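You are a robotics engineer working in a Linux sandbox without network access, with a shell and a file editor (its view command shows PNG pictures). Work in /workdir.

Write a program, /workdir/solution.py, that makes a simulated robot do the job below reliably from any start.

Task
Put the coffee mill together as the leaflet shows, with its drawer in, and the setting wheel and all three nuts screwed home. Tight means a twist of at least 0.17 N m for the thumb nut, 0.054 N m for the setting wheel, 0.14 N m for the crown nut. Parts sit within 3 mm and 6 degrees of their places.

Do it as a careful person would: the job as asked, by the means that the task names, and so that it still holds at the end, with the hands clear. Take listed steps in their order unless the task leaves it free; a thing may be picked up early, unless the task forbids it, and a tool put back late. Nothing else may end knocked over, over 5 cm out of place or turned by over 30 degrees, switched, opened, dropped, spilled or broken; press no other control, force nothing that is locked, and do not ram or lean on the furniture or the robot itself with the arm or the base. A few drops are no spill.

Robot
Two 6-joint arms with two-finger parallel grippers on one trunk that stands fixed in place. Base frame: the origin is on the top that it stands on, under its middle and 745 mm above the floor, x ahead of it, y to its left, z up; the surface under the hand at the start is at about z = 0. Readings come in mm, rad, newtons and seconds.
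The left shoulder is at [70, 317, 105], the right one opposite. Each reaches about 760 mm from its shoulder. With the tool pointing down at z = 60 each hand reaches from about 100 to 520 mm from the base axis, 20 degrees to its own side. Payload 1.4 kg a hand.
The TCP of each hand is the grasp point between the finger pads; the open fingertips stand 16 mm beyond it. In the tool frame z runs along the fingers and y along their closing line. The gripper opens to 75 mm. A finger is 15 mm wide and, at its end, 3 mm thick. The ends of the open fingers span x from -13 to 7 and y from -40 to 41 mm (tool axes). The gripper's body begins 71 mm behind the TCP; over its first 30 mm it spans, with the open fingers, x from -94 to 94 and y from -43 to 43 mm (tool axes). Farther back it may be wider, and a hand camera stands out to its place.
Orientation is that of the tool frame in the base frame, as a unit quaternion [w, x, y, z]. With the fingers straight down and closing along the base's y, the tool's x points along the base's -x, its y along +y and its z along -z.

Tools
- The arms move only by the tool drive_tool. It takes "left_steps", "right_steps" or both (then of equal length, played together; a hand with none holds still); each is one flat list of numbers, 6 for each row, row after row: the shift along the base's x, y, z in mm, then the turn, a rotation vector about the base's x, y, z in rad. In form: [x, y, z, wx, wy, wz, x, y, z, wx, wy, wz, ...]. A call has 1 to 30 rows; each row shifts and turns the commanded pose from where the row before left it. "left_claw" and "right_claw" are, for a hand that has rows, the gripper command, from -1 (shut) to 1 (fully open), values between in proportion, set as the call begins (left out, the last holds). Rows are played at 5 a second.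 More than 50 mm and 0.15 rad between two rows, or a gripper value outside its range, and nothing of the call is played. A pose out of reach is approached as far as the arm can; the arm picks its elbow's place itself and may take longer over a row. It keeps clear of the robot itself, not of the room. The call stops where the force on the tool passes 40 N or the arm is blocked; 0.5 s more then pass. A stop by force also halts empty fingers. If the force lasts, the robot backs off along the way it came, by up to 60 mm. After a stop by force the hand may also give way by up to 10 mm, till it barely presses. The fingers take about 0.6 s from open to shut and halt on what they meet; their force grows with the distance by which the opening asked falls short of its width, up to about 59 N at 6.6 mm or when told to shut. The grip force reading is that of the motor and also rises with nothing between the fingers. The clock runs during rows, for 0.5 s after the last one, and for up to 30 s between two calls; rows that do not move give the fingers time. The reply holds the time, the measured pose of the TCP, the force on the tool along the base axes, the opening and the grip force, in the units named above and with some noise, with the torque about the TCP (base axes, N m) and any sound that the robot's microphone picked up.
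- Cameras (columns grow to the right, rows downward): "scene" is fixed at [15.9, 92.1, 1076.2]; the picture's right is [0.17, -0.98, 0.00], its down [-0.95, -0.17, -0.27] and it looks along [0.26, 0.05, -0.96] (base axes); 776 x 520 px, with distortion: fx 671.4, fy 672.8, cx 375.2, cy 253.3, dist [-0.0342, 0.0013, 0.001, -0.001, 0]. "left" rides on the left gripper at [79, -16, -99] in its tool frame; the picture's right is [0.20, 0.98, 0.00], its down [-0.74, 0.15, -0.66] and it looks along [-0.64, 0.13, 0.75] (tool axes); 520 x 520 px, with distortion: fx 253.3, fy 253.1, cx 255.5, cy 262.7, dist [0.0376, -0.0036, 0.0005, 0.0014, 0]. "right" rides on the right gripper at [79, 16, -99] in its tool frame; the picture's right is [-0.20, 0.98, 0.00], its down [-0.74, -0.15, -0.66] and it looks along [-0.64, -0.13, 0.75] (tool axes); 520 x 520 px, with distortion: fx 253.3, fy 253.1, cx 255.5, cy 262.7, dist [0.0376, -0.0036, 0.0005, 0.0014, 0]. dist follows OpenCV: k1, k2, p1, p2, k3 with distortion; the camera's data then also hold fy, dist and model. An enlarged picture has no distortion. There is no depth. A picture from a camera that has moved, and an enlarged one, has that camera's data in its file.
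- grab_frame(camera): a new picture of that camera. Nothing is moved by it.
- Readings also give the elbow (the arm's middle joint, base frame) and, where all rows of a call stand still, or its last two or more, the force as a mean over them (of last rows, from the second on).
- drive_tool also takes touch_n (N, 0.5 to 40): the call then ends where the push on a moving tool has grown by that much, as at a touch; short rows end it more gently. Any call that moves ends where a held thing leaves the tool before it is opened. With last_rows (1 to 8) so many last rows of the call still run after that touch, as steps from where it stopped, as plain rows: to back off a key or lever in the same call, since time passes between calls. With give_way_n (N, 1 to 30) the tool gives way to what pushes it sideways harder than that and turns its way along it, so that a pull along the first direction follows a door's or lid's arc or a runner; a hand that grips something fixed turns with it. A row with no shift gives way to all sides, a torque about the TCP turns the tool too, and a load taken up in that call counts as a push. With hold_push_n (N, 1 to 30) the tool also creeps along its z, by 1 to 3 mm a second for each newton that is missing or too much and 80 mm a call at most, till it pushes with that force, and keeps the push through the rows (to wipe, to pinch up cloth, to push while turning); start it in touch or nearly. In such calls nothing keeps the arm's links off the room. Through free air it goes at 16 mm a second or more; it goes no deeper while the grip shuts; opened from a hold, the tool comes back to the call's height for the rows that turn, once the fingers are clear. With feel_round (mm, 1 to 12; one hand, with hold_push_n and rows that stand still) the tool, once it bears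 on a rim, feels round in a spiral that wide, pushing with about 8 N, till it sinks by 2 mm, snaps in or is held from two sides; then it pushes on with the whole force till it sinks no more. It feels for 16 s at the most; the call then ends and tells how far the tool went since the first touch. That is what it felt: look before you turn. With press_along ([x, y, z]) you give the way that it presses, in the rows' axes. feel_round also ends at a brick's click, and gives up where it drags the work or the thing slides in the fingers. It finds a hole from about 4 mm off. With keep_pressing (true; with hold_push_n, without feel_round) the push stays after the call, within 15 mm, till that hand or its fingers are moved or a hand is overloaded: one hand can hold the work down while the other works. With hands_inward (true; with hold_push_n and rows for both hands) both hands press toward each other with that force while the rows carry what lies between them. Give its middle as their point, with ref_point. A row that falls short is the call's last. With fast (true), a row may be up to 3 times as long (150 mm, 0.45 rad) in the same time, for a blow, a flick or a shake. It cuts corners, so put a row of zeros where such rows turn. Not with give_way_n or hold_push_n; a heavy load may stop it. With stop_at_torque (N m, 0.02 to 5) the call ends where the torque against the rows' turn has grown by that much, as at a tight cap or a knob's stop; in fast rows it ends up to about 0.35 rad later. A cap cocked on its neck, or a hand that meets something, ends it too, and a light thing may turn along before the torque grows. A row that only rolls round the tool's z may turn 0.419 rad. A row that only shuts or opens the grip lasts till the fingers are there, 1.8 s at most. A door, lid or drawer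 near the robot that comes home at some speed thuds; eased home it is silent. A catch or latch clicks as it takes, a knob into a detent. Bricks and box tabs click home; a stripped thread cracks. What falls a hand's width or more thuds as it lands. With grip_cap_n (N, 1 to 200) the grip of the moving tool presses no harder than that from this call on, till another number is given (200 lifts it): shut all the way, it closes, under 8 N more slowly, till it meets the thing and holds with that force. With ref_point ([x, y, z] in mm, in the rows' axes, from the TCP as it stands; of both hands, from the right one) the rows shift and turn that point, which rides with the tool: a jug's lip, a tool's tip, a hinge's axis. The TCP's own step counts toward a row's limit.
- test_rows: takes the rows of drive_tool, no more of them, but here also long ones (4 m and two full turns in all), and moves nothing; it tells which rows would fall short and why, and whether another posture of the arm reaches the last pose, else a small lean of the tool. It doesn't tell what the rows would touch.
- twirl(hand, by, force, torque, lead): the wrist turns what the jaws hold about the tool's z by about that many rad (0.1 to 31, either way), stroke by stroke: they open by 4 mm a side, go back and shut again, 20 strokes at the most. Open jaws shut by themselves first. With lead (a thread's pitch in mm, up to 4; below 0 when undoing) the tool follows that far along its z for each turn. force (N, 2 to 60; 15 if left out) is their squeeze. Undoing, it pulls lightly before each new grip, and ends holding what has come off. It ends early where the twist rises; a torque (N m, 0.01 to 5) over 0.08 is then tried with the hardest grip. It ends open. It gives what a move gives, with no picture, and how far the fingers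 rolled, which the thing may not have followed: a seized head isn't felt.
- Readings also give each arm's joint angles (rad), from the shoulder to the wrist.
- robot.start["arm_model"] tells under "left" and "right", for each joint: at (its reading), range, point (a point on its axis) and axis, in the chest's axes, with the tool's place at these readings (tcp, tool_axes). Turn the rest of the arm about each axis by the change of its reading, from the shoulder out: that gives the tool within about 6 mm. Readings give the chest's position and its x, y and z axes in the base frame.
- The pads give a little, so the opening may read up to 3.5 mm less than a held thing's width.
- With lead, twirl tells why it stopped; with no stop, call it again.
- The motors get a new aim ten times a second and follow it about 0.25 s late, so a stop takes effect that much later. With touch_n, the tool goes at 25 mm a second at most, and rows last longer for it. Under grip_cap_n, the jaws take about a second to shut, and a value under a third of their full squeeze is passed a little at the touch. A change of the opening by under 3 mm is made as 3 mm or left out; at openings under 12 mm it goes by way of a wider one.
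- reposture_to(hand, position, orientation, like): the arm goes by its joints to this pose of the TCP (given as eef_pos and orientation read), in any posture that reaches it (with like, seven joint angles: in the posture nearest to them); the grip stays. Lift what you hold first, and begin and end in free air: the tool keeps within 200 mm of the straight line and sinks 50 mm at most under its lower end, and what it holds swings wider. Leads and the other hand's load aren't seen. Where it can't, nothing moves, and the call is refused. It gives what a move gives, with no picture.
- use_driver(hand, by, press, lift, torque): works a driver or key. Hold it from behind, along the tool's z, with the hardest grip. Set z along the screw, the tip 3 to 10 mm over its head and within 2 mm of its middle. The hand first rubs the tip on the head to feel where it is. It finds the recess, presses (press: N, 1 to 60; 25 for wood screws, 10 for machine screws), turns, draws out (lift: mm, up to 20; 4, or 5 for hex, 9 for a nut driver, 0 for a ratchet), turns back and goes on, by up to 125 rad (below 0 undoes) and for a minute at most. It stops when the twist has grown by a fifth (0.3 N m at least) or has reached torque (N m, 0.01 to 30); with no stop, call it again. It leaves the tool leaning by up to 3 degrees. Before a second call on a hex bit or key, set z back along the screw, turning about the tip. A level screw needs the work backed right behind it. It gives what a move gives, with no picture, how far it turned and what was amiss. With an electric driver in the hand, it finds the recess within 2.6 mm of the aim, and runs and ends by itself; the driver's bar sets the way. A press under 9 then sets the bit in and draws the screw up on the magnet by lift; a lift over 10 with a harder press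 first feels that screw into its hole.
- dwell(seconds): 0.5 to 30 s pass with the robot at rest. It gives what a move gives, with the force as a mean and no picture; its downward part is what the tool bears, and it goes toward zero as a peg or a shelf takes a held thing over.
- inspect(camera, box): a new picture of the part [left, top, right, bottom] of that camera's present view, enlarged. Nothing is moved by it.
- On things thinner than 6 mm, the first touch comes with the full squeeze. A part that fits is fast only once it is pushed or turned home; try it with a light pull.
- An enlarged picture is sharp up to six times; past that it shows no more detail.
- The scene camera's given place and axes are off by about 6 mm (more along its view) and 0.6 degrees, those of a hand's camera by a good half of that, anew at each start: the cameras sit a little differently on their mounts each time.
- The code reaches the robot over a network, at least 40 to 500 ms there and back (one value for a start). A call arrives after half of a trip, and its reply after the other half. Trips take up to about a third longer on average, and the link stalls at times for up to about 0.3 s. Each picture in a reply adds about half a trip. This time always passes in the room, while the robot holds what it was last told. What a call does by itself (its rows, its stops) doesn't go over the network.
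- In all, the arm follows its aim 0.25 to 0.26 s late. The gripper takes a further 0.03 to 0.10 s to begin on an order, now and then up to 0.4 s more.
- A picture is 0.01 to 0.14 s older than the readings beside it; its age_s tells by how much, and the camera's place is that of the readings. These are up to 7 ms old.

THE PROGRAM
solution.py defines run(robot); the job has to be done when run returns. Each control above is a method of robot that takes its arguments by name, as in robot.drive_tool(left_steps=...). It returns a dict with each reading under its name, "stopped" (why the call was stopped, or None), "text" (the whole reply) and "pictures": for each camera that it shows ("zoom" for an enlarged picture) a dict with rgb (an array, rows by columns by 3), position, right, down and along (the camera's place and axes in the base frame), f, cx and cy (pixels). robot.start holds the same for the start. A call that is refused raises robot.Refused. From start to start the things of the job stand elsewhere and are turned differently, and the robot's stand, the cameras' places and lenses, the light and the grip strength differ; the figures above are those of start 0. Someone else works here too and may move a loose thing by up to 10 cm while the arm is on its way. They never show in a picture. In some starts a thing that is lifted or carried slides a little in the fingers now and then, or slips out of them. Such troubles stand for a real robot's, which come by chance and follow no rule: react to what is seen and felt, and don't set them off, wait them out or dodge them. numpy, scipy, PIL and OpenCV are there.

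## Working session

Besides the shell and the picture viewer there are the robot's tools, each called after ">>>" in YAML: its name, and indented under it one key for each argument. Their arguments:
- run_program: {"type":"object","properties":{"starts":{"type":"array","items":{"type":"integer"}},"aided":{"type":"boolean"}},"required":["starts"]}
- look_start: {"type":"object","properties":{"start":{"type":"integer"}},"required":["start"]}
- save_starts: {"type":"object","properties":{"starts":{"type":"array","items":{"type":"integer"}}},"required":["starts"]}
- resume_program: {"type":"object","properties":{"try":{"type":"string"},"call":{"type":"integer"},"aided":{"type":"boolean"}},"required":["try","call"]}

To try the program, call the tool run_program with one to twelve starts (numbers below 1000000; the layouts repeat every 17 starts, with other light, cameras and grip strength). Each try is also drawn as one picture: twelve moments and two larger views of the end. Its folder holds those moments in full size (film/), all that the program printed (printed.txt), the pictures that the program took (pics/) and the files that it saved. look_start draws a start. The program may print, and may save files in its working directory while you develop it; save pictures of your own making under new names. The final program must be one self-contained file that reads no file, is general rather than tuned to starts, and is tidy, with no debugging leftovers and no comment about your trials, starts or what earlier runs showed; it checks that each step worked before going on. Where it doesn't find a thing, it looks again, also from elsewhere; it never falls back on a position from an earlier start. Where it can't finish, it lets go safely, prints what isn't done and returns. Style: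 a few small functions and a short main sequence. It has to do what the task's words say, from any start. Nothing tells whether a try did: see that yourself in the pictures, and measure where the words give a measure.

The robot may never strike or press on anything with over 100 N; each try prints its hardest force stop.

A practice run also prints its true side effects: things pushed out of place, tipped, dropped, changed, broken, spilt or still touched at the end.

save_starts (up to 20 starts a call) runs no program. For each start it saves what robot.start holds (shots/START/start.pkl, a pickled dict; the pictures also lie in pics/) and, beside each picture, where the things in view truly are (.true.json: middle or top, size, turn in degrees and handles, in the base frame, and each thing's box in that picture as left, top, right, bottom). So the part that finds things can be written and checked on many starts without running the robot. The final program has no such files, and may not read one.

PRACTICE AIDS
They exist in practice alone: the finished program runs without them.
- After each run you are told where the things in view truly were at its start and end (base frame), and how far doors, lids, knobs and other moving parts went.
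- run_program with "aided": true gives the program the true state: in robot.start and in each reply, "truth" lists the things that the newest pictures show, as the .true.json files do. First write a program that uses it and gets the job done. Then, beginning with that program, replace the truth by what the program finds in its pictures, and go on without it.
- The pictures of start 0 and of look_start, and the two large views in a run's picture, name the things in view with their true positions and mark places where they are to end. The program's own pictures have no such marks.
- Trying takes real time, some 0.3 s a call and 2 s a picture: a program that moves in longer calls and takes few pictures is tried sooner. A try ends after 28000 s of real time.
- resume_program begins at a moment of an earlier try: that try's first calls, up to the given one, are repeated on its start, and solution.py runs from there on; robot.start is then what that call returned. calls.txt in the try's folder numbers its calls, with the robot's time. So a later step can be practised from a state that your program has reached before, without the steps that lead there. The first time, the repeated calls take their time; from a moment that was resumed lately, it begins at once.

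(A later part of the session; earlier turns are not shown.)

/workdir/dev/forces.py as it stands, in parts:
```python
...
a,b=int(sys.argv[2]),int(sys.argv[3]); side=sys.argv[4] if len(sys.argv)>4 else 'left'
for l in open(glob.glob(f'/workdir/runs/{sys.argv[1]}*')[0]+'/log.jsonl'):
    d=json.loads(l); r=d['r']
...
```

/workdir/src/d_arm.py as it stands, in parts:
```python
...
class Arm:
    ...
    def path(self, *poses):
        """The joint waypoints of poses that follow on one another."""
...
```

```bash
cd /workdir && cat dev/harness.py dev/lib.py dev/spy.py dev/core.py; cat solution.py; nproc; free -g
```

```text
from lib import *
import lib
from spy import Spy
S={}
def say(*a): S['spy'].say(*a)
def note(*a):
    with open('fits.txt','a') as f: print(f"[{S['spy'].n}]",*a,file=f)
_fit=lib.fit
def logged_fit(views,guesses,others=(),*a,**k):
    v0=[v.pose for v in views]
    r=_fit(views,guesses,others,*a,**k)
    who=sys._getframe(1).f_code.co_name; who=sys._getframe(2).f_code.co_name if who[0]=='<' else who
    if True:
        t=''
        for g in guesses:
            kind=[n for n,m in MESHES.items() if m is g.mesh]
            t+=f" {kind[0] if kind else '-'} {g.support:.2f}/{g.seen} "+(show(g.pose) if len(guesses)==1 else '')+str(g6(gap(g.first,g.pose)).round(1))
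        (note if who in S.get('quiet',()) else say)('  fit',who,[v.n for v in views],t,*([g6(gap(p,v.pose))[3:].round(1) for p,v in zip(v0,views)] if len(views)>1 else []))
        for v in views:
            v.overlay=draw(v,[g.mesh.moved(g.pose) for g in guesses],others,getattr(v,'overlay',None),col=(0,255,255) if r.support>.5 else (0,0,255),spacing=8)
            cv2.imwrite(f'my/{v.n:04d}_fit.jpg',v.overlay)
    return r
lib.fit=logged_fit; fit=logged_fit
_look=Camera.enlarge
def look(self,*a,**k):
    v=_look(self,*a,**k); v.n=S['spy'].n; pickle.dump(v.pose,open(f'my/{v.n:04d}.pose','wb')); return v
Camera.enlarge=look
NAMES={'box':'mill box','drawer':'grounds drawer','seat':'burr seat','ring':'burr ring','spindle':'burr spindle','hopper':'bean hopper','pillar':'brass pillar','bridge':'bearing bridge','nut':'thumb nut','washer':'thrust washer','wheel':'setting wheel','crank':'mill crank','crown':'crown nut'}
def true_pose(t,kind):
    p=MESHES[kind].points; c=(p.min(0)+p.max(0))/2
    if kind=='spindle': c[2]-=5
    return at(*t['centre'],t['yaw'])@at(*-c)
def from_truth(w,T):
    used=[]
    for p in [w.box]+w.parts:
        for t in T:
            if t['name']==NAMES[p.kind] and not any(t is u for u in used): used.append(t); p.pose=true_pose(t,p.kind); break
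    w.box.pose[2,3]=0
    P={p.kind:p.pose for p in w.parts}
    w.boards[0].pose=P['ring']@at(-4,-75,0); w.boards[1].pose=P['wheel']@at(-30,35,0)
    for b in w.boards: b.pose[2,3]=0
def truth_of(kind):
    return [(t['centre'],t['yaw'],t.get('tilt'),t['foot_top_z']) for t in S['spy'].truth if t['name']==NAMES[kind]]
def start(robot):
    S['spy']=Spy(robot); return S['spy']
def save(w,tag,loud=True):
    r,w.link.robot=w.link.robot,None
    pickle.dump((w,S['spy'].n+S.get('base',0)),open(f'state_{tag}.pkl','wb')); w.link.robot=r; (say if loud else note)('saved',tag,'call',S['spy'].n+S.get('base',0))
def restore(robot,run,tag):
    spy=start(robot); w,S['base']=pickle.load(open(glob.glob(f'/workdir/runs/{run}*')[0]+f'/state_{tag}.pkl','rb')); w.link.robot=spy
    if 'left_eef_pos' in robot.start: w.link.readings=robot.start
    else: spy.last=w.link.readings
    for p,q in zip(w.parts+[w.box]+w.boards,parts_in_order()+[Part('box','box')]+[Part('board','board')]*2): p.__dict__.update({k:v for k,v in q.__dict__.items() if k not in('pose','place','mate')})
    w.crank=w.parts[-2]
    return w

_cmp=Workshop.compare
def cmp(self,*a,**k):
    r=_cmp(self,*a,**k); m=a[1].mate; note('    seen',f"({r[0,3]:.2f},{r[1,3]:.2f},{r[2,3]:.1f}) yaw {yaw_of(r):.1f} tilt {tilt_of(r):.1f}",*([m.place[:3,3]] if m else [])); return r
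Workshop.compare=cmp

def rel_truth(kind):
    T=S['spy'].truth; b=[t for t in T if t['name']=='mill box']
    if not b: return None
    B=true_pose(b[0],'box'); B[2,3]=0
    return [(apply(inv(B),true_pose(t,kind)[:3,3]).round(1).tolist(),wrap(t['yaw']-b[0]['yaw']),t.get('tilt'),t['foot_top_z']) for t in T if t['name']==NAMES[kind]]
def begin(robot):
    spy=start(robot); w=Workshop(spy)
    from_truth(w,spy.truth) if len(spy.truth)>=16 else None
    for a in w.arms:
        side=np.sign(a.foot[1]); a.travel(a.route(pointing(*(a.foot + [20, side * 250]), 170, side * 85, 20),Relief([TRUNK,block(200,500,-600,700,0,120)],20)),opening=75)
    spy.grab_frame(camera='scene'); from_truth(w,spy.truth); old=[b.pose.copy() for b in w.boards]
    w.calibrate()
    for p in w.parts:
        i=p.kind not in ('drawer','seat','ring','spindle','pillar'); p.pose=w.boards[i].pose@inv(old[i])@p.pose
    for a,c in w.cameras.items(): say(a.side,np.degrees(a.offsets),g6(gap(at(*a.foot),a.base)),g6(gap(np.eye(4),c.mount)))
    say(w.calibration.misses,[show(l.pose) for l in w.calibration.landmarks])
    return w

import time,traceback
def wrapm(name,after):
    f=getattr(Workshop,name)
    def g(self,*a,**k):
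        r=f(self,*a,**k); after(self,r,*a,**k); return r
    setattr(Workshop,name,g)
def all_truth():
    T=S['spy'].truth; S['spy'].grab_frame(camera='scene'); return S['spy'].truth
def truth_survey(w):
    spy=S['spy']; w.scene.look()
    for a in w.arms:
        side=np.sign(a.foot[1]); a.travel(a.route(at(*a.foot,0,side*95)@pointing(240,0,175,0,20),Relief([TRUNK,block(150,500,-600,700,0,120)],20)),opening=75)
    v=w.scene.look(); say('overview',v.n); w.fixtures.append(w.find_leaflet(v)); say('leaflet',w.fixtures[-1].points[4:8,:2].round().tolist())
    T=spy.truth; w.tiles(w.scene); say(len(T),'things')
    from_truth(w,T); old=[b.pose.copy() for b in w.boards]; poses=[p.pose for p in w.parts]
    for p in w.parts: p.pose=None
    w.calibrate()
    for p,pose in zip(w.parts,poses):
        i=p.kind not in ('drawer','seat','ring','spindle','pillar'); p.pose=w.boards[i].pose@inv(old[i])@pose
    say('cal',w.calibration.misses.round().astype(int),show(w.box.pose),show(w.boards[0].pose@inv(old[0])))
    data=[]
    for b in w.boards:
        for spin in (40,0):
            c=w.overlook(b.pose,spin); data.append(([c.look().n]+[t.n for t in w.tiles(c)],w.hands()))
        data.append(([c.look(apply(p.pose,p.mesh.points),25).n for p in w.parts if norm(p.pose[:2,3]-b.pose[:2,3])<170],w.hands()))
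    pickle.dump(data,open('data.pkl','wb')); save(w,'cal')
def truth_find(w,p):
    v=w.scene.look(); T=S['spy'].truth; w.tiles(w.scene)
    c=[t for t in T if t['name']==NAMES[p.kind]]; say('find',p.name,v.n,[(t['centre'],t['yaw'],t['tilt'],t['foot_top_z']) for t in c])
    if p is not w.box: c=[t for t in c if t['foot_top_z'][0]<40 and t['tilt']<10]
    if not c:
        w.overlook(p.pose if p.pose is not None else w.box.pose).look(); say(truth_of(p.kind)); raise SystemExit
    ref=p.pose if p.pose is not None else w.box.pose
    t=min(c,key=lambda t:norm(np.array(t['centre'])-ref[:3,3])); p.pose=true_pose(t,p.kind)
    if p is w.box: p.pose[2,3]=0
def instrument(truth=True):
    S['quiet']=('fit_mill','sight','check_hold','calibrate','follow_crank','find','verify','best_fit')
    if truth: Workshop.survey=truth_survey; Workshop.find=truth_find
    wrapm('slide_box',lambda w,r,stand,arm,hold: say('  box',arm.side,show(stand),show(w.box.pose)))
    wrapm('take',lambda w,r,arm,p,hold,*a,**k: say('  took',arm.side,arm.opening(),'r',round(arm.distance(arm.pose())),'spin',round(arm.spin(arm.pose())),'hold',g6(gap(hold,w.hold)).round(0)))
    wrapm('tighten',lambda w,r,arm,p: say('  tighten',r,round(p.place[2,3],1)))
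    wrapm('line_up_crank',lambda w,r,arm,p: say('  crank',round(yaw_of(w.crank.place),1),rel_truth('crank')))
    ex=Workshop.examine
    def examine(w,arm,p):
        r=ex(w,arm,p); (say if sys._getframe(1).f_code.co_name=='attach' else note)('  sits',r,g6(gap(p.home,p.place)).round(1),[t[:3] for t in rel_truth(p.kind) or []]); return r
    Workshop.examine=examine
    att=Workshop.attach
    def attach(w,p):
        say('==',p.name,f'cpu {time.process_time():.0f}'); S['spy'].current=NAMES[p.kind]
        try: att(w,p)
        except Trouble as t:
            say('TROUBLE',t,[f.name for f in traceback.extract_tb(t.__traceback__)[2:] if f.name!='g'],truth_of(p.kind)); raise
        save(w,p.name.replace(' ','_'),False)
    Workshop.attach=attach
import glob as _g
for _f in sorted(_g.glob('/workdir/src/*.py')): exec(compile(open(_f).read(),_f,'exec'))
import pickle,json,glob,sys,os
np.set_printoptions(precision=2,suppress=True,linewidth=200)
def load(run,n):
    d=glob.glob(f'/workdir/runs/{run}*')[0]
    p=pickle.load(open(f'{d}/my/{n:04d}.pkl','rb')); p['rgb']=cv2.imread(f'{d}/my/{n:04d}.jpg')[...,::-1].copy()
    v=View(p,Camera.pose_of(p)); v.p=p; v.name=f'{run[:3]}/{n}'; return v
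def draw(v,meshes,others=(),im=None,col=(0,255,255),spacing=5):
    im=v.rgb[...,::-1].copy() if im is None else im
    for m in meshes:
        P,_=v.contour(m,[o for o in list(meshes)+list(others) if o is not m],spacing)
        for u in v.pixels(P): cv2.circle(im,tuple(int(x) for x in np.rint(u*16)),10,col,-1,cv2.LINE_AA,4)
    return im
def mont(name,g,cols=3):
    H=max(i.shape[0] for i in g); W=max(i.shape[1] for i in g)
    g=[np.pad(i,((0,H-i.shape[0]),(0,W-i.shape[1]),(0,0))) for i in g]
    while len(g)%cols: g.append(np.zeros_like(g[0]))
    cv2.imwrite(f'/workdir/v/{name}.png',np.vstack([np.hstack(g[i:i+cols]) for i in range(0,len(g),cols)]))
def show(T): return f"({T[0,3]:.1f},{T[1,3]:.1f},{T[2,3]:.1f} yaw {yaw_of(T):.1f} tilt {tilt_of(T):.1f})"
def g6(e): return np.r_[e[:3],np.degrees(e[3:])].round(2)
import json,time,os,pickle,cv2,numpy as np
class Spy:
    def __init__(s,robot):
        s._r=robot; s.start=robot.start; s.n=0; s.f=open('log.jsonl','w'); s.last=robot.start; s.truth=robot.start.get('truth'); s.Refused=robot.Refused; s.log=open('out.txt','w')
        s.known={}; s.current=None
        os.makedirs('my',exist_ok=True)
    def say(s,*a):
        print(f"[{s.n} t={s.last['time']:.0f}]",*a,file=s.log); s.log.flush()
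    def watch(s):
        for name in {t['name'] for t in s.truth}:
            now=[t for t in s.truth if t['name']==name]; old=s.known.setdefault(name,[])
            for t in now:
                c=np.array(t['centre']); d=[np.linalg.norm(c-o) for o in old]
                if len(old)<(2 if name in('thumb nut','brass pillar') else 1) and (not d or min(d)>8): old.append(c); continue
                k=int(np.argmin(d))
                if d[k]>8 and name!=s.current and (c[2]<55 and name!='grounds drawer' or name=='mill box'): s.say('   MOVED',name,old[k],c,t.get('yaw'),t.get('tilt'))
                old[k]=c
    def __getattr__(s,name):
        def call(**k):
            t=time.time(); r=getattr(s._r,name)(**k); s.n+=1
            if 'left_eef_pos' in r: s.last=r
            if r.get('truth'): s.truth=r['truth']; s.watch()
            s.f.write(json.dumps(dict(n=s.n,name=name,args=k,wall=time.time()-t,r={a:b for a,b in r.items() if a not in('pictures',)}),default=lambda o:np.asarray(o).tolist())+'\n'); s.f.flush()
            extra=[l for l in r.get('text','').split('\n') if not l.startswith(('time:','left_','right_','chest','left joints allow','right joints allow')) and 'of its own' not in l and name not in ('grab_frame','inspect')]
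            if extra or r.get('stopped'): s.say('   >>',name,r.get('stopped'),'|'.join(extra))
            for c,p in r.get('pictures',{}).items():
                cv2.imwrite(f'my/{s.n:04d}.jpg',p['rgb'][...,::-1],[1,95])
                pickle.dump(dict({a:b for a,b in p.items() if a!='rgb'},camera=k.get('camera'),truth=r.get('truth'),read={a:b for a,b in s.last.items() if a not in('pictures','text','truth')}),open(f'my/{s.n:04d}.pkl','wb'))
            return r
        return call
for _f in ('a_geometry','b_models','c_vision'): exec(open(f'/workdir/src/{_f}.py').read())
import pickle,json,glob
def campose(p):
    T=np.eye(4); T[:3,:3]=Rotation.from_matrix(np.array([p['right'],p['down'],p['along']]).T).as_matrix(); T[:3,3]=p['position']; return T
def load(run,n):
    d=glob.glob(f'/workdir/runs/{run}*')[0]
    if isinstance(n,str):
        p=json.load(open(f'{d}/pics/{n}_zoom.json')); p['rgb']=cv2.imread(f'{d}/pics/{n}_zoom.png')[...,::-1].copy()
    else:
        p=pickle.load(open(f'{d}/my/{n:04d}.pkl','rb')); p['rgb']=cv2.imread(f'{d}/my/{n:04d}.jpg')[...,::-1].copy()
    v=View(p,campose(p)); v.p=p; v.name=f'{run[:3]}/{n}'; return v
def draw(v,meshes,others=(),im=None,col=(0,255,255),spacing=5):
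    im=v.rgb[...,::-1].copy() if im is None else im
    for m in meshes:
        P,_=v.contour(m,[o for o in list(meshes)+list(others) if o is not m],spacing)
        for u in v.pixels(P): cv2.circle(im,tuple(int(x) for x in np.rint(u*16)),10,col,-1,cv2.LINE_AA,4)
    return im
def crop(v,im,mesh,size=380):
    u=v.pixels(mesh.points); lo=np.clip(u.min(0)-15,0,v.size-20).astype(int); hi=np.clip(u.max(0)+15,20,v.size).astype(int)
    im=im[lo[1]:hi[1],lo[0]:hi[0]]; s=size/max(im.shape[:2]); return cv2.resize(im,None,fx=s,fy=s,interpolation=cv2.INTER_CUBIC)
def mont(name,g,cols=3):
    H=max(i.shape[0] for i in g); W=max(i.shape[1] for i in g)
    g=[np.pad(i,((0,H-i.shape[0]),(0,W-i.shape[1]),(0,0))) for i in g]
    while len(g)%cols: g.append(np.zeros_like(g[0]))
    cv2.imwrite(f'/workdir/v/{name}.png',np.vstack([np.hstack(g[i:i+cols]) for i in range(0,len(g),cols)]))
import os; os.environ['OPENBLAS_NUM_THREADS']='1'
import sys; sys.path.insert(0,'/workdir/dev')
from harness import *
cv2.setNumThreads(1)
def run(robot):
    instrument()
    try: lib.run(start(robot))
    except SystemExit: pass
    except Exception: say(traceback.format_exc())
2
               total        used        free      shared  buff/cache   available
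Mem:               3           0           3           0           0           3
Swap:              0           0           0
```

```bash
cd /workdir && ls runs | tail -14; cat dev/calls.py dev/fits.py dev/track.py; cut -c1-220 runs/046_start125/out.txt | head -70
```

```text
044_start115
045_start9
046_start119
046_start120
046_start121
046_start122
046_start123
046_start124
046_start125
046_start126
046_start129
046_start130
046_start132
046_start133
import sys,json,glob,numpy as np
run,a,b=sys.argv[1],int(sys.argv[2]),int(sys.argv[3])
for l in open(glob.glob(f'/workdir/runs/{run}*')[0]+'/log.jsonl'):
    l=json.loads(l)
    if a<=l['n']<=b and 'time' in l['r']:
        r=l['r']; k=l['args']; hs=[h for h in ('left','right') if h+'_steps' in k or k.get('hand')==h] or ['left']
        for h in hs:
            rows=np.array(k.get(h+'_steps',[0]*6)).reshape(-1,6); s=rows.sum(0)
            print(l['n'],f"t{r['time']:.0f}",h[0],len(rows),s[:3].round(1),np.degrees(s[3:]).round(0),{x:round(y,2) for x,y in k.items() if 'steps' not in x and not isinstance(y,(list,str))} or '','p',r[h+'_eef_pos'],'F',r[h+'_force'],'T',r[h+'_wrist_torque'],'w',r[h+'_grip_width'],r[h+'_grip_force'],(r['stopped'] or '')[:40])
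import sys,re,glob
run,a,b=sys.argv[1],int(sys.argv[2]),int(sys.argv[3]); pat=sys.argv[4] if len(sys.argv)>4 else ''
for l in open(glob.glob(f'/workdir/runs/{run}*')[0]+'/fits.txt'):
    m=re.match(r'\[(\d+)\]',l)
    if m and a<=int(m[1])<=b and re.search(pat,l): print(re.sub(r' +',' ',l.rstrip())[:200])
"""track.py run name: prints the true place of a thing on the mill whenever it changes."""
from harness import *
run,kind=sys.argv[1:3]; tol=float(sys.argv[3]) if len(sys.argv)>3 else 1.8
last=None; B=None; out=[]
for l in open(glob.glob(f'/workdir/runs/{run}*')[0]+'/log.jsonl'):
    d=json.loads(l); T=d['r'].get('truth') or []
    b=[t for t in T if t['name']=='mill box']; c=[t for t in T if t['name']==NAMES[kind]]
    if b and c:
        B=true_pose(b[0],'box'); B[2,3]=0; p=apply(inv(B),true_pose(c[0],kind)[:3,3])
        if norm(p[:2])<200 and (last is None or norm(p-last)>tol): last=p; out.append(f"{d['n']}:{p.round(1).tolist()}")
print(run,' '.join(out))
[4 t=12] overview 4
[4 t=12] leaflet [[766.0, 290.0], [516.0, 292.0], [513.0, -130.0], [763.0, -132.0]]
[8 t=12] 16 things
[57 t=126] cal [2 1 9 2 3 1 3 2 2 1 2 1 5 2 3 2 2 2 1 2 2 1 2 1] (389.3,186.6,0.0 yaw -95.1 tilt 0.0) (3.7,0.5,0.0 yaw 0.8 tilt 0.0)
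[95 t=146] saved cal call 95
[95 t=146] == drawer cpu 12
[101 t=169]    MOVED mill box [377. 183.  69.] [327.  93.  69.] -91.0 0
[108 t=175]   box left (335.0,90.0,0.0 yaw -90.0 tilt 0.0) (337.8,93.4,-0.2 yaw -89.3 tilt 0.0)
[116 t=188]   took left 16.6 r 277 spin 59 hold [ 1. -0.  0.  0.  0.  1.]
[140 t=224]    MOVED mill box [334.  90.  69.] [370.  89.  69.] -91.0 0
[143 t=226]    MOVED mill box [371.  89.  69.] [411.  90.  69.] -90.0 0
[146 t=228]    MOVED mill box [411.  90.  69.] [429.  89.  69.] -90.0 0
[160 t=233]   sits False [-11.   -3.6  -8.3   0.3   0.4  -1.1] [([8.5, -155.6, 6.8], 10.0, 7)]
[160 t=233] TROUBLE the drawer isn't on the mill [] [([333.0, 87.0, 27.0], -80.0, 7, [-2.0, 56.0])]
[171 t=254] find box 167 [([443.0, 89.0, 69.0], -90.0, 0, [0.0, 138.0])]
[176 t=254] find drawer 172 [([333.0, 87.0, 27.0], -80.0, 7, [-2.0, 56.0])]
[176 t=254] == drawer cpu 21
[180 t=266] TROUBLE the drawer isn't where it was ['slide_in', 'take', 'grasp', 'sight'] [([333.0, 87.0, 27.0], -80.0, 7, [-2.0, 56.0])]
[190 t=282] find box 186 [([443.0, 89.0, 69.0], -90.0, 0, [0.0, 138.0])]
[195 t=282] find drawer 191 [([333.0, 87.0, 27.0], -80.0, 7, [-2.0, 56.0])]
[195 t=282] == drawer cpu 26
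[199 t=294] TROUBLE the drawer isn't where it was ['slide_in', 'take', 'grasp', 'sight'] [([333.0, 87.0, 27.0], -80.0, 7, [-2.0, 56.0])]
[209 t=310] find box 205 [([443.0, 89.0, 69.0], -90.0, 0, [0.0, 138.0])]
[214 t=310] find drawer 210 [([333.0, 87.0, 27.0], -80.0, 7, [-2.0, 56.0])]
[214 t=310] == drawer cpu 30
[225 t=330]   took left 16.6 r 304 spin 58 hold [ 0. -2.  4. -6. -1.  0.]
[282 t=384]   sits True [ 1.  -1.7  0.   0.   0.   0.2] [([0.7, -61.2, 10.8], 0.0, 0)]
[282 t=384] == burr seat cpu 39
[288 t=406]    MOVED mill box [467.  84.  69.] [228.  92.  69.] -90.0 0
[295 t=412]   box left (230.0,90.0,0.0 yaw -90.0 tilt 0.0) (235.7,93.7,-0.7 yaw -89.7 tilt 0.0)
[303 t=424]   took left 61.3 r 235 spin 26 hold [ 1. -1.  0.  0.  0.  0.]
[336 t=452]   sits True [-0.7 -0.2  0.   0.   0.   0.2] [([-1.0, -0.5, 62.5], 0.0, 0)]
[336 t=452] == burr ring cpu 45
[345 t=466]   took left 51.0 r 381 spin 27 hold [ 1. -1. -3. -0. -0. -0.]
[361 t=482]   sits True [ -0.9  -0.3   0.   -0.   -0.  -90. ] [([-1.0, -0.5, 67.0], -90.0, 0)]
[361 t=482] == spindle cpu 48
[370 t=494]   took left 9.0 r 359 spin 0 hold [ 1. -1.  1.  1.  1. -0.]
[393 t=516]   sits True [ -0.8   0.    0.4   0.3  -0.2 -59.9] [([-1.0, -0.5, 69.5], -60.0, 0)]
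[393 t=516] == hopper cpu 53
[402 t=533]   took right 34.2 r 382 spin 1 hold [-0. -2. -2. -1. -0. -1.]
[426 t=561]   sits True [-1.2 -0.2  0.   0.   0.   0.9] [([-1.0, -0.5, 81.0], 0.0, 0)]
[426 t=561] == first pillar cpu 58
[435 t=574]   took left 12.8 r 443 spin 9 hold [ 1. -0. -1. -1.  0. -0.]
[509 t=672] TROUBLE the first pillar doesn't go down ['put_down', 'lower'] [([231.0, 140.0, 146.0], 173.0, 3, [120.0, 172.0]), ([427.0, 502.0, 33.0], -94.0, 0, [8.0, 59.0])]
[520 t=693] find box 516 [([221.0, 91.0, 69.0], -90.0, 0, [0.0, 138.0])]
[520 t=693] == first pillar cpu 71
[555 t=734]   sits True [  0.    0.    0.   -0.   -0.  -91.5] [([-50.0, -0.5, 66.6], -100.0, 0), ([-411.0, 197.5, 7.6], -4.0, 0)]
[555 t=734] == second pillar cpu 78
[565 t=748]   took left 12.2 r 416 spin 3 hold [ 1. -0.  2. -0.  0. -0.]
[595 t=782]   sits True [  0.    0.    0.   -0.   -0.  -91.5] [([-50.0, -0.5, 66.6], -100.0, 0), ([50.0, 0.5, 66.6], -87.0, 0)]
[595 t=782] == bridge cpu 83
[605 t=799]   took left 19.1 r 520 spin 53 hold [ 0. -1.  4.  0.  0.  0.]
[686 t=900] TROUBLE the bridge doesn't go down ['put_down', 'lower'] [([236.0, 73.0, 163.0], -91.0, 3, [156.0, 170.0])]
[697 t=922] find box 693 [([222.0, 89.0, 69.0], -90.0, 0, [0.0, 138.0])]
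[697 t=922] == bridge cpu 97
[839 t=1108] TROUBLE the bridge doesn't go down ['put_down', 'lower'] [([238.0, 59.0, 164.0], -91.0, 4, [156.0, 171.0])]
[850 t=1130] find box 846 [([222.0, 79.0, 69.0], -90.0, 0, [0.0, 138.0])]
[850 t=1130] == bridge cpu 120
[920 t=1214]   sits True [-1.4 -0.5  0.   0.   0.   0.1] [([1.0, -1.5, 118.0], 0.0, 0)]
[920 t=1214] == first thumb nut cpu 132
[930 t=1232]   took left 22.3 r 499 spin 4 hold [-1. -1.  2.  0. -0. -1.]
[1013 t=1386]    >> drive_tool stopped in row 16 (left hand): the torque grew by the amount asked; the commanded pose is now the measured one stopped in row 16 (left hand): the torque grew by the amount asked; the comman
[1017 t=1390]   tighten True 123.3
[1021 t=1392]   sits True [ 0.   0.  -0.2  0.   0.  75.2] [([-50.3, -0.3, 123.0], 53.0, 0), ([296.2, 19.9, 8.0], 4.0, 0)]
[1021 t=1392] == second thumb nut cpu 145
[1033 t=1413]   took left 22.7 r 551 spin 3 hold [-1. -1. -1.  0. -0.  0.]
[1123 t=1575]    >> drive_tool stopped in row 16 (left hand): the torque grew by the amount asked; the commanded pose is now the measured one stopped in row 16 (left hand): the torque grew by the amount asked; the comman
[1127 t=1579]   tighten True 123.3
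[1131 t=1581]   sits True [ 0.   0.  -0.3  0.   0.  59.2] [([-50.3, -0.3, 123.0], 54.0, 0), ([49.7, 0.2, 123.0], 40.0, 0)]
[1131 t=1581] == thrust washer cpu 159
```

```bash
cd /workdir && python dev/fits.py 046_start125 110 160; python dev/calls.py 046_start125 110 147 | cut -c1-200
```

```text
[110] fit sight [110] drawer 0.79/539 (243.5,529.9,5.9 yaw -93.2 tilt 0.2)[ 3. 0.2 -2.8 -0.2 -0.2 -0. ]
[112] fit sight [112] drawer 0.77/598 (243.5,530.1,6.3 yaw -93.3 tilt 0.2)[-0.4 -0.2 0.4 -0.2 -0. -0.1]
[116] fit check_hold [116] drawer 0.84/386 (241.5,526.7,27.4 yaw -94.0 tilt 1.6)[-0.2 0.4 0.3 -0. 0.2 -0.7]
[116] fit check_hold [116] drawer 0.84/386 (241.4,526.7,27.4 yaw -94.0 tilt 1.6)[-0.3 0.2 0.2 -0. 0.2 -0.7]
[121] fit sight [121] box 0.82/678 (339.5,94.4,0.2 yaw -88.8 tilt 0.1)[-0.4 -0.1 0.5 0.1 -0.1 0.4]
[123] fit fit_mill [122, 123] drawer 0.36/579 [-1.4 -0.6 1. 0.7 1.9 0.2] box 0.75/700 [-0.2 -0.8 -0.2 0.1 0. -0.1] [-0. -0. 0.] [ 0. 0.2 -0. ]
[123] seen (-4.58,-161.62,21.3) yaw 0.4 tilt 1.8
[130] fit fit_mill [129, 130] drawer 0.30/696 [ 0.2 -0.6 0.6 0.6 -0.7 0.2] box 0.76/581 [-0.9 0.8 -0. 0.1 0. 0.2] [ 0. 0. -0.] [-0. -0.1 0.1]
[130] seen (0.58,-168.62,11.9) yaw 0.3 tilt 0.9
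[136] fit fit_mill [135, 136] drawer 0.32/700 [-1. -0.3 0.2 0.1 0.7 -0.3] box 0.77/550 [-0.8 0.4 -0.4 0.2 -0. 0.2] [-0. -0. -0.] [ 0. -0.1 0.2]
[136] seen (-0.19,-168.73,12.3) yaw -0.7 tilt 0.6
[139] fit fit_mill [138, 139] drawer 0.32/557 [ 0.4 -0. 1. 1.5 -0. -1. ] box 0.77/660 [ 0.9 -0.4 0.1 0.1 -0. -0.7] [-0. 0. 0.] [0. 0.1 0. ]
[139] seen (2.52,-157.97,12.8) yaw -1.2 tilt 2.5
[142] fit fit_mill [141, 142] drawer 0.34/494 [ 0.8 0.2 0. -0.1 -1.3 0.3] box 0.44/802 [ 1.7 -0.5 1. 0.3 -0. -0.5] [-0. 0. 0.] [ 0.1 0. -0.1]
[142] seen (-0.69,-121.98,4.1) yaw -0.6 tilt 2.1
[145] fit fit_mill [144, 145] drawer 0.36/383 [-1.1 0. -0.2 0.1 1.6 -0.3] box 0.37/996 [ 1.1 0.3 -0.8 0. 0. 1. ] [ 0. -0. -0.] [-0.2 -0.1 0.1]
[145] seen (-6.39,-89.30,5.9) yaw -1.7 tilt 2.5
[148] fit fit_mill [147, 148] drawer 0.42/284 [-0.8 0. 1.1 -0.4 1. 0.7] box 0.33/1114 [ 0.1 -1.2 -0.7 -0.1 -0. 0.8] [ 0. -0. 0.] [-0.1 -0. 0.1]
[148] seen (-6.34,-77.33,7.3) yaw -1.8 tilt 2.8
[151] fit fit_mill [150, 151] drawer 0.44/249 [ 0.4 0.1 -0.6 -0.5 1.2 0.1] box 0.31/1143 [ 0.4 0.2 0. 0.1 -0. -0.1] [-0. 0. 0.] [ 0. -0. -0.1]
[151] seen (-7.34,-75.36,4.6) yaw -1.7 tilt 3.3
[154] fit fit_mill [153, 154] drawer 0.57/177 [ 0.9 -0.2 -0.1 -0.8 -2.9 0.4] box 0.30/1221 [-1.2 -0.5 0.7 -0.1 0. -0.1] [0. 0. 0.] [-0.1 0.1 0.1]
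[154] seen (-11.02,-63.63,1.7) yaw -1.1 tilt 0.5
[158] fit fit_mill [157, 158] drawer 0.19/367 [ 0.1 0.2 -1. 1.6 2.1 0.5] box 0.24/1289 [ 1.4 0. -0.3 -0.2 -0.3 -0.4] [0. 0. 0.] [ 0. 0.2 -0. ]
[160] fit fit_mill [159, 160] drawer 0.29/384 [-0.3 -1.4 -0.1 2.3 1.6 1.7] box 0.36/794 [ 1.1 -1.2 -0.5 -0.2 0.4 0.6] [ 0. -0. 0.] [-0.2 -0.2 0.1]
111 t184 l 3 [  2.2   0.5 -21. ] [-0.  0.  0.]  p [219.5, 532.7, 74.6] F [0.9, -0.4, 0.6] T [-0.05, 0.07, 0.01] w 34.2 0.0 
113 t186 l 6 [ -0.2   0.5 -34.2] [ 0.  0. -0.]  p [218.8, 534.3, 41.0] F [-0.9, 0.8, 1.4] T [0.01, 0.01, 0.05] w 34.2 0.1 
114 t187 l 1 [0. 0. 0.] [0. 0. 0.] {'left_claw': -1.0} p [218.9, 534.3, 40.9] F [-0.3, -0.1, 1.4] T [-0.06, 0.05, -0.01] w 16.6 59.3 
115 t188 l 2 [ 0.5 -0.1 29.9] [-0. -0. -0.]  p [217.7, 530.3, 61.7] F [0.1, -0.2, -2.1] T [0.08, 0.06, -0.02] w 16.6 58.5 
117 t190 r 5 [-0.4  2.  -0.6] [-0.  0. -0.] {'right_claw': 1.0} p [261.3, -411.4, 169.2] F [1.2, 0.0, 1.2] T [-0.05, 0.02, -0.03] w 75.0 0.1 
118 t197 l 30 [  16.7 -361.6  165.8] [-1.  5.  4.]  p [235.0, 171.7, 230.5] F [0.9, 0.5, 0.8] T [0.0, 0.07, -0.07] w 16.6 58.8 
119 t200 l 14 [-102.9  -81.9 -180.3] [ 0. -4.  0.]  p [140.0, 89.6, 53.9] F [-1.7, 0.4, 1.5] T [-0.1, -0.37, 0.1] w 16.6 59.2 
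120 t207 r 30 [112.6 287.6  18.2] [ 15. -11. 118.] {'right_claw': 1.0} p [373.7, -123.0, 182.9] F [4.7, 1.3, 1.8] T [-0.05, 0.04, -0.02] w 75.0 0.0 
124 t209 l 3 [-9.9 -3.8 -7.4] [-1.  1. -0.]  p [122.3, 88.2, 42.3] F [-0.4, 0.4, -1.3] T [-0.02, 0.0, 0.05] w 16.6 59.0 
125 t210 l 3 [ 5.2 -2.1  3. ] [-1. -2.  0.]  p [126.4, 87.8, 44.1] F [-0.6, 0.7, -2.5] T [-0.03, 0.02, 0.03] w 16.6 59.6 
126 t212 l 3 [ 1.7 -1.3  1.3] [-0. -1.  0.]  p [128.1, 87.3, 44.7] F [-0.9, -0.9, -0.6] T [0.02, 0.06, 0.04] w 16.6 59.0 
127 t213 l 3 [ 0.6 -0.8  0.8] [-0. -0.  0.]  p [129.7, 87.1, 45.5] F [-0.5, 1.3, -2.7] T [0.03, 0.01, 0.03] w 16.6 59.2 
128 t214 l 3 [ 0.  -0.8  0.4] [-0. -0.  0.]  p [129.8, 85.6, 46.4] F [-0.4, 0.2, -1.7] T [-0.01, 0.04, 0.04] w 16.6 59.0 
131 t216 l 3 [-3.   1.   1.4] [-1.  1. -0.]  p [126.1, 87.3, 47.0] F [-0.2, -0.2, -2.3] T [0.02, 0.02, 0.02] w 16.6 59.4 
132 t217 l 3 [ 0.5 -0.5  0.6] [ 0. -0.  0.]  p [127.1, 85.2, 47.6] F [-0.8, -1.9, -0.6] T [0.04, 0.02, 0.07] w 16.6 59.8 
133 t218 l 3 [-0.2  0.7  0.1] [ 0.  0. -0.]  p [126.3, 87.0, 47.3] F [-1.2, 0.3, -2.0] T [0.0, 0.05, 0.04] w 16.6 59.3 
134 t219 l 3 [ 0.2 -0.2  0.2] [-0. -0. -0.]  p [126.6, 87.0, 47.7] F [-1.4, 1.2, -1.8] T [0.01, -0.01, 0.01] w 16.6 59.5 
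137 t221 l 2 [20.3  0.2 -0.5] [ 0. -0. -0.]  p [141.8, 87.7, 47.8] F [-3.1, 1.4, -1.2] T [-0.03, -0.04, 0.07] w 16.6 59.0 
140 t224 l 6 [45.7 -0.  -1.6] [ 0. -2.  0.]  p [181.3, 88.4, 43.4] F [-2.5, 0.3, -1.6] T [0.03, 0.06, 0.03] w 16.6 58.7 
143 t226 l 6 [46.7 -0.2  1.8] [-0. -2.  0.]  p [223.5, 89.6, 42.6] F [-4.1, 1.3, -1.3] T [0.01, 0.14, -0.02] w 16.6 59.1 
146 t228 l 2 [20.6 -1.2  2.6] [ 0. -1.  0.]  p [241.6, 88.9, 44.2] F [-3.5, 0.9, -1.6] T [-0.01, 0.14, -0.05] w 16.6 58.4 
```

```bash
cd /workdir && python dev/fits.py 046_start125 436 509 'seen'; python dev/fits.py 046_start125 605 690 'seen'
```

```text
[441] seen (-51.74,0.64,154.0) yaw -90.3 tilt 0.3
[445] seen (-49.78,0.21,143.0) yaw -89.6 tilt 0.3
[448] seen (-50.36,0.10,132.8) yaw -88.8 tilt 0.3
[451] seen (-50.69,-0.13,125.1) yaw -88.3 tilt 0.3
[454] seen (-50.76,-0.19,121.9) yaw -87.8 tilt 0.4
[457] seen (-49.46,0.18,117.3) yaw -87.8 tilt 0.4
[460] seen (-51.53,0.70,107.5) yaw -87.9 tilt 1.4
[463] seen (-51.05,1.33,107.1) yaw -88.1 tilt 2.1
[468] seen (-51.44,1.34,107.4) yaw -88.1 tilt 0.7
[473] seen (-51.32,1.29,107.5) yaw -88.0 tilt 0.6
[478] seen (-51.25,1.00,107.3) yaw -87.8 tilt 0.5
[483] seen (-51.11,0.92,107.2) yaw -88.0 tilt 0.3
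[488] seen (-51.05,0.76,107.3) yaw -88.0 tilt 0.1
[493] seen (-50.81,0.81,107.2) yaw -87.9 tilt 0.4
[498] seen (-50.58,1.06,107.1) yaw -87.8 tilt 0.5
[503] seen (-50.48,1.03,106.9) yaw -87.8 tilt 0.4
[508] seen (-50.46,1.12,106.9) yaw -87.6 tilt 0.2
[611] seen (-3.22,-0.44,172.4) yaw -0.1 tilt 1.5 [-0.77 0.03 69.37]
[614] seen (-0.69,-0.07,166.8) yaw 0.7 tilt 0.2 [-1.24 -0.16 69.83]
[617] seen (-1.86,-1.03,157.2) yaw 0.5 tilt 0.2 [-1.06 -0.31 69.68]
[620] seen (-1.32,0.00,146.4) yaw 0.8 tilt 0.2 [-1.24 -0.31 69.51]
[623] seen (-0.82,0.48,143.2) yaw 1.0 tilt 0.7 [-1.25 -0.24 69.45]
[626] seen (-1.70,0.53,137.5) yaw -0.4 tilt 0.9 [-1.02 -0.35 69.51]
[629] seen (-1.54,0.26,133.8) yaw -0.3 tilt 0.3 [-1.11 -0.15 69.57]
[632] seen (-1.72,0.30,123.8) yaw -0.9 tilt 0.3 [-0.96 -0.03 69.38]
[635] seen (-1.54,0.75,121.3) yaw -0.4 tilt 0.9 [-0.99 -0.15 69.36]
[640] seen (-1.09,-0.45,122.1) yaw -0.1 tilt 0.1 [-0.89 -0.08 69.33]
[645] seen (-1.13,-0.56,122.1) yaw 0.1 tilt 0.1 [-1.06 0.03 69.2 ]
[650] seen (-1.13,-0.48,122.1) yaw -0.1 tilt 0.0 [-0.95 -0.1 69.28]
[655] seen (-1.10,-0.34,122.1) yaw -0.1 tilt 0.0 [-0.95 0.04 69.28]
[660] seen (-1.07,-0.37,122.1) yaw 0.2 tilt 0.1 [-1.01 -0.02 69.29]
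[665] seen (-1.08,-0.47,122.1) yaw 0.2 tilt 0.1 [-1.05 -0.1 69.16]
[670] seen (-1.15,0.66,122.1) yaw 0.0 tilt 0.1 [-1.07 -0.04 69.14]
[675] seen (-1.11,-0.20,122.1) yaw 0.1 tilt 0.1 [-1.11 -0.09 69.12]
[680] seen (-1.12,-0.43,122.1) yaw 0.1 tilt 0.0 [-1.01 0.04 69.19]
[685] seen (-1.14,0.20,122.1) yaw 0.1 tilt 0.1 [-1.03 0.03 69.1 ]
```

```bash
cd /workdir && python - <<'E'
import cv2,numpy as np
ims=[cv2.imread(f'runs/046_start125/my/{n:04d}_fit.jpg') for n in (116,122,123,135,136,141)]
ims=[cv2.resize(i,(520,520)) for i in ims]
cv2.imwrite('v/out.png',np.vstack([np.hstack(ims[:3]),np.hstack(ims[3:])]))
E
```

```text
(no output)
```

View /workdir/v/out.png

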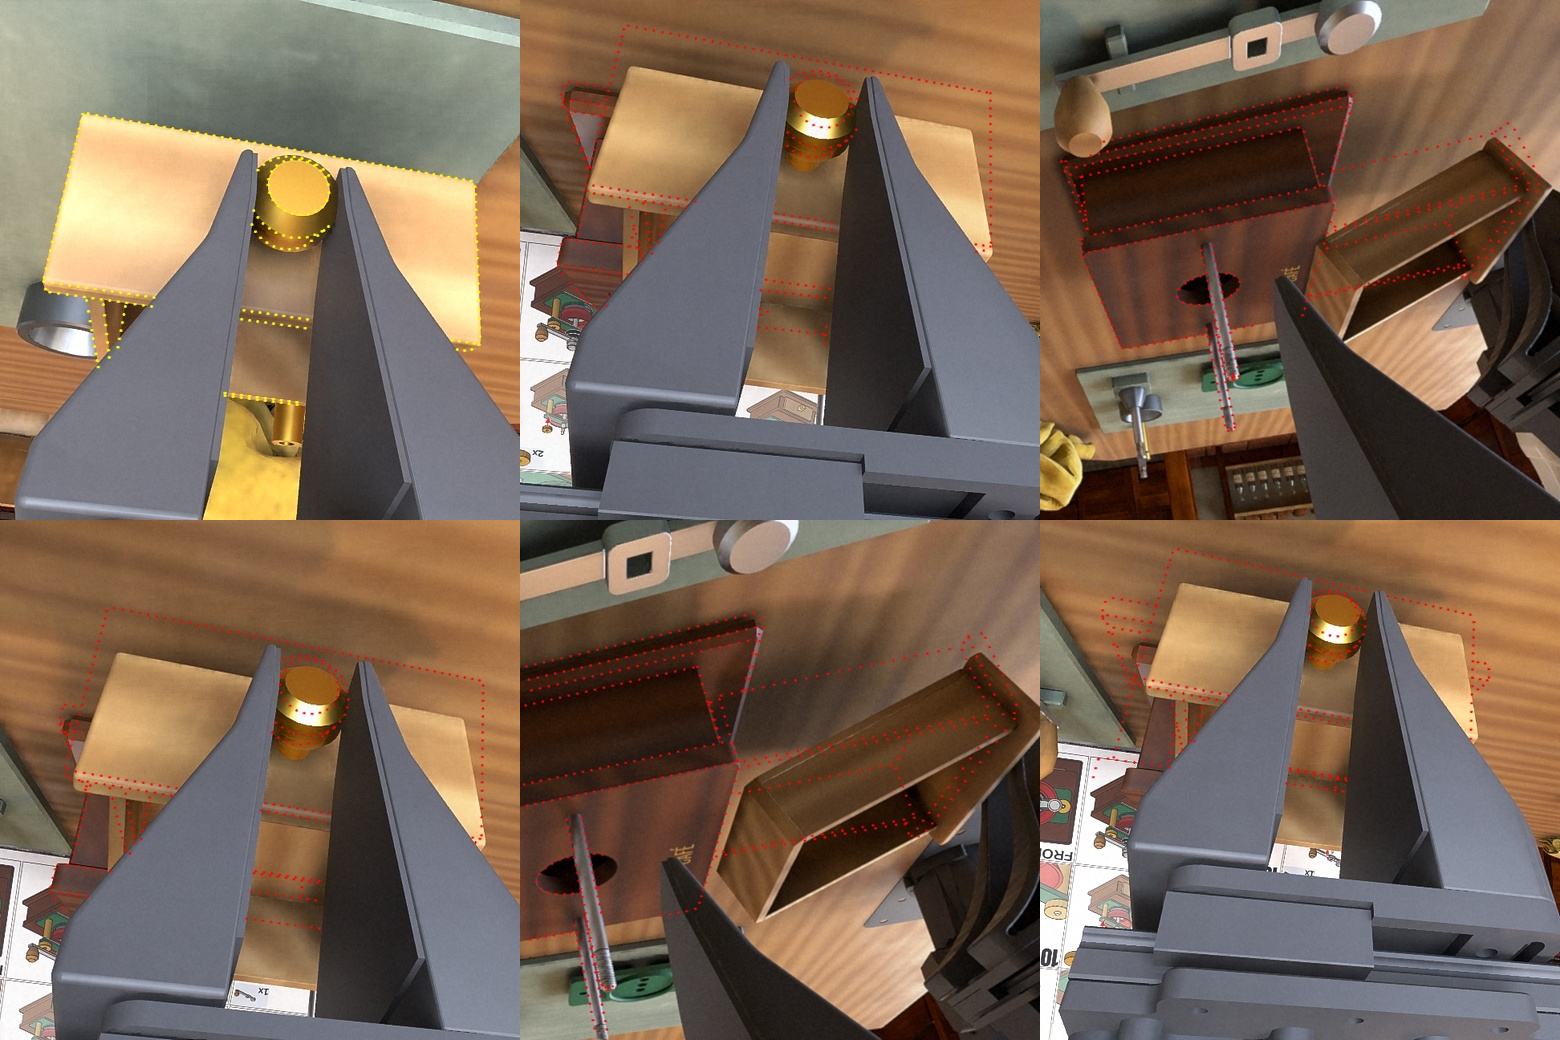

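```bash
cd /workdir && cat > dev/ov.py <<'E'
import cv2,numpy as np,sys,glob,os
run=glob.glob(f'/workdir/runs/{sys.argv[1]}*')[0]; cols=int(sys.argv[2]); size=int(sys.argv[3])
ims=[]
for n in sys.argv[4:]:
    raw=n.endswith('r'); n=int(n.rstrip('r')); f=f'{run}/my/{n:04d}_fit.jpg'
    i=cv2.imread(f if os.path.exists(f) and not raw else f.replace('_fit',''))
    s=size/max(i.shape[:2]); i=cv2.resize(i,None,fx=s,fy=s,interpolation=cv2.INTER_AREA if s<1 else cv2.INTER_CUBIC); cv2.putText(i,str(n),(5,20),0,.7,(255,255,255),2); ims.append(i)
H=max(i.shape[0] for i in ims); W=max(i.shape[1] for i in ims)
g=[np.pad(i,((0,H-i.shape[0]),(0,W-i.shape[1]),(0,0))) for i in ims]
while len(g)%cols: g.append(np.zeros_like(g[0]))
cv2.imwrite('/workdir/v/out.png',np.vstack([np.hstack(g[i:i+cols]) for i in range(0,len(g),cols)]))
E
python dev/fits.py 046_start125 645 650; python dev/calls.py 046_start125 630 660 | cut -c1-200; python dev/ov.py 046_start125 2 750 649 650
```

```text
[645] fit fit_mill [644, 645] bridge 0.86/413 [ 0. 0.1 0.1 -0.2 0.1 0.1] - 0.77/1082 [-0.2 -0.4 -0.1 0.2 -0.1 -0. ] spindle 0.77/246 [-0.1 -0.2 -0.2 0.2 -0.1 -0. ] [-0. 0. 0.] [ 0. 0. -0.]
[645] seen (-1.13,-0.56,122.1) yaw 0.1 tilt 0.1 [-1.06 0.03 69.2 ]
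[650] fit fit_mill [649, 650] bridge 0.86/415 [-0. -0. 0. -0.3 0. -0.1] - 0.77/1093 [ 0.4 -0.1 -0.1 0.2 -0.2 0. ] spindle 0.77/244 [ 0.2 -0.2 -0. -0.1 0. -0.4] [ 0. 0. -0.] [-0. -0. -0.]
[650] seen (-1.13,-0.48,122.1) yaw -0.1 tilt 0.0 [-0.95 -0.1 69.28]
630 t826 l 1 [-0.3 -0.7 -7.5] [-0. -0.  0.]  p [228.5, 89.4, 145.4] F [1.9, -1.5, 0.3] T [0.01, 0.01, -0.04] w 19.1 59.7 
633 t828 l 1 [-0.3 -0.8 -8. ] [-0. -0.  0.]  p [229.0, 89.5, 142.9] F [2.8, -1.8, 3.3] T [0.2, 0.03, 0.0] w 19.1 59.0 
636 t831 l 7 [-0.4 -0.7  0. ] [-0.  0.  0.]  p [228.3, 89.3, 143.5] F [0.0, 0.0, 4.7] T [-0.04, 0.01, 0.03] w 19.1 59.1 
637 t833 l 7 [ 0.  -0.6 -0. ] [-0.  0. -0.]  p [228.6, 89.6, 143.5] F [0.7, -0.3, 3.5] T [0.16, -0.03, 0.01] w 19.1 59.4 
638 t835 l 7 [-0.1 -0.8  0. ] [-0.  0. -0.]  p [228.5, 89.3, 143.5] F [1.3, -1.4, 4.6] T [0.2, 0.04, 0.04] w 19.1 59.3 
641 t838 l 7 [ 0.3 -0.7  0. ] [0. 0. 0.]  p [228.8, 89.4, 143.4] F [0.5, 0.1, 5.0] T [0.17, -0.01, 0.0] w 19.1 58.9 
642 t840 l 7 [ 0.1 -0.7  0. ] [ 0. -0.  0.]  p [228.3, 89.1, 143.4] F [0.3, 1.2, 4.0] T [0.18, 0.03, 0.06] w 19.1 59.2 
643 t842 l 7 [ 0.4 -0.5 -0. ] [-0.  0. -0.]  p [228.2, 88.9, 143.4] F [-0.6, 1.0, 4.2] T [0.15, -0.01, -0.03] w 19.1 59.3 
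646 t845 l 7 [ 0.3 -0.7  0. ] [ 0. -0. -0.]  p [228.2, 88.5, 143.5] F [-1.3, 0.6, 3.3] T [0.06, 0.01, 0.0] w 19.1 59.0 
647 t847 l 7 [ 0.3 -0.4  0. ] [-0. -0.  0.]  p [228.6, 88.8, 143.4] F [-0.5, 1.3, 5.3] T [0.16, -0.02, -0.03] w 19.1 59.3 
648 t849 l 7 [ 0.1 -0.6  0. ] [-0. -0. -0.]  p [228.5, 88.8, 143.4] F [-0.1, 1.3, 4.4] T [0.15, 0.0, 0.03] w 19.1 59.3 
651 t852 l 7 [ 0.3 -0.7  0. ] [ 0. -0.  0.]  p [228.1, 88.4, 143.4] F [0.9, -0.2, 5.8] T [0.24, 0.04, 0.01] w 19.1 59.0 
652 t854 l 7 [ 0.6 -0.5  0. ] [-0. -0. -0.]  p [228.6, 88.7, 143.4] F [-0.1, 0.5, 5.3] T [0.17, 0.04, 0.01] w 19.1 58.7 
653 t856 l 7 [ 0.3 -0.7  0. ] [-0. -0. -0.]  p [228.4, 88.3, 143.3] F [-0.6, 2.4, 5.4] T [0.18, 0.01, -0.03] w 19.1 59.0 
656 t859 l 7 [ 0.2 -0.5  0. ] [0. 0. 0.]  p [228.6, 88.3, 143.3] F [0.7, 1.4, 5.8] T [0.2, 0.03, 0.03] w 19.1 59.7 
657 t861 l 7 [ 0.1 -0.5  0. ] [-0. -0.  0.]  p [228.4, 88.2, 143.4] F [1.1, 0.3, 6.8] T [0.26, 0.03, 0.01] w 19.1 59.6 
658 t863 l 7 [ 0.2 -0.5  0. ] [-0.  0. -0.]  p [228.1, 88.0, 143.3] F [-0.1, 1.3, 6.4] T [0.17, 0.03, 0.0] w 19.1 59.0 
```

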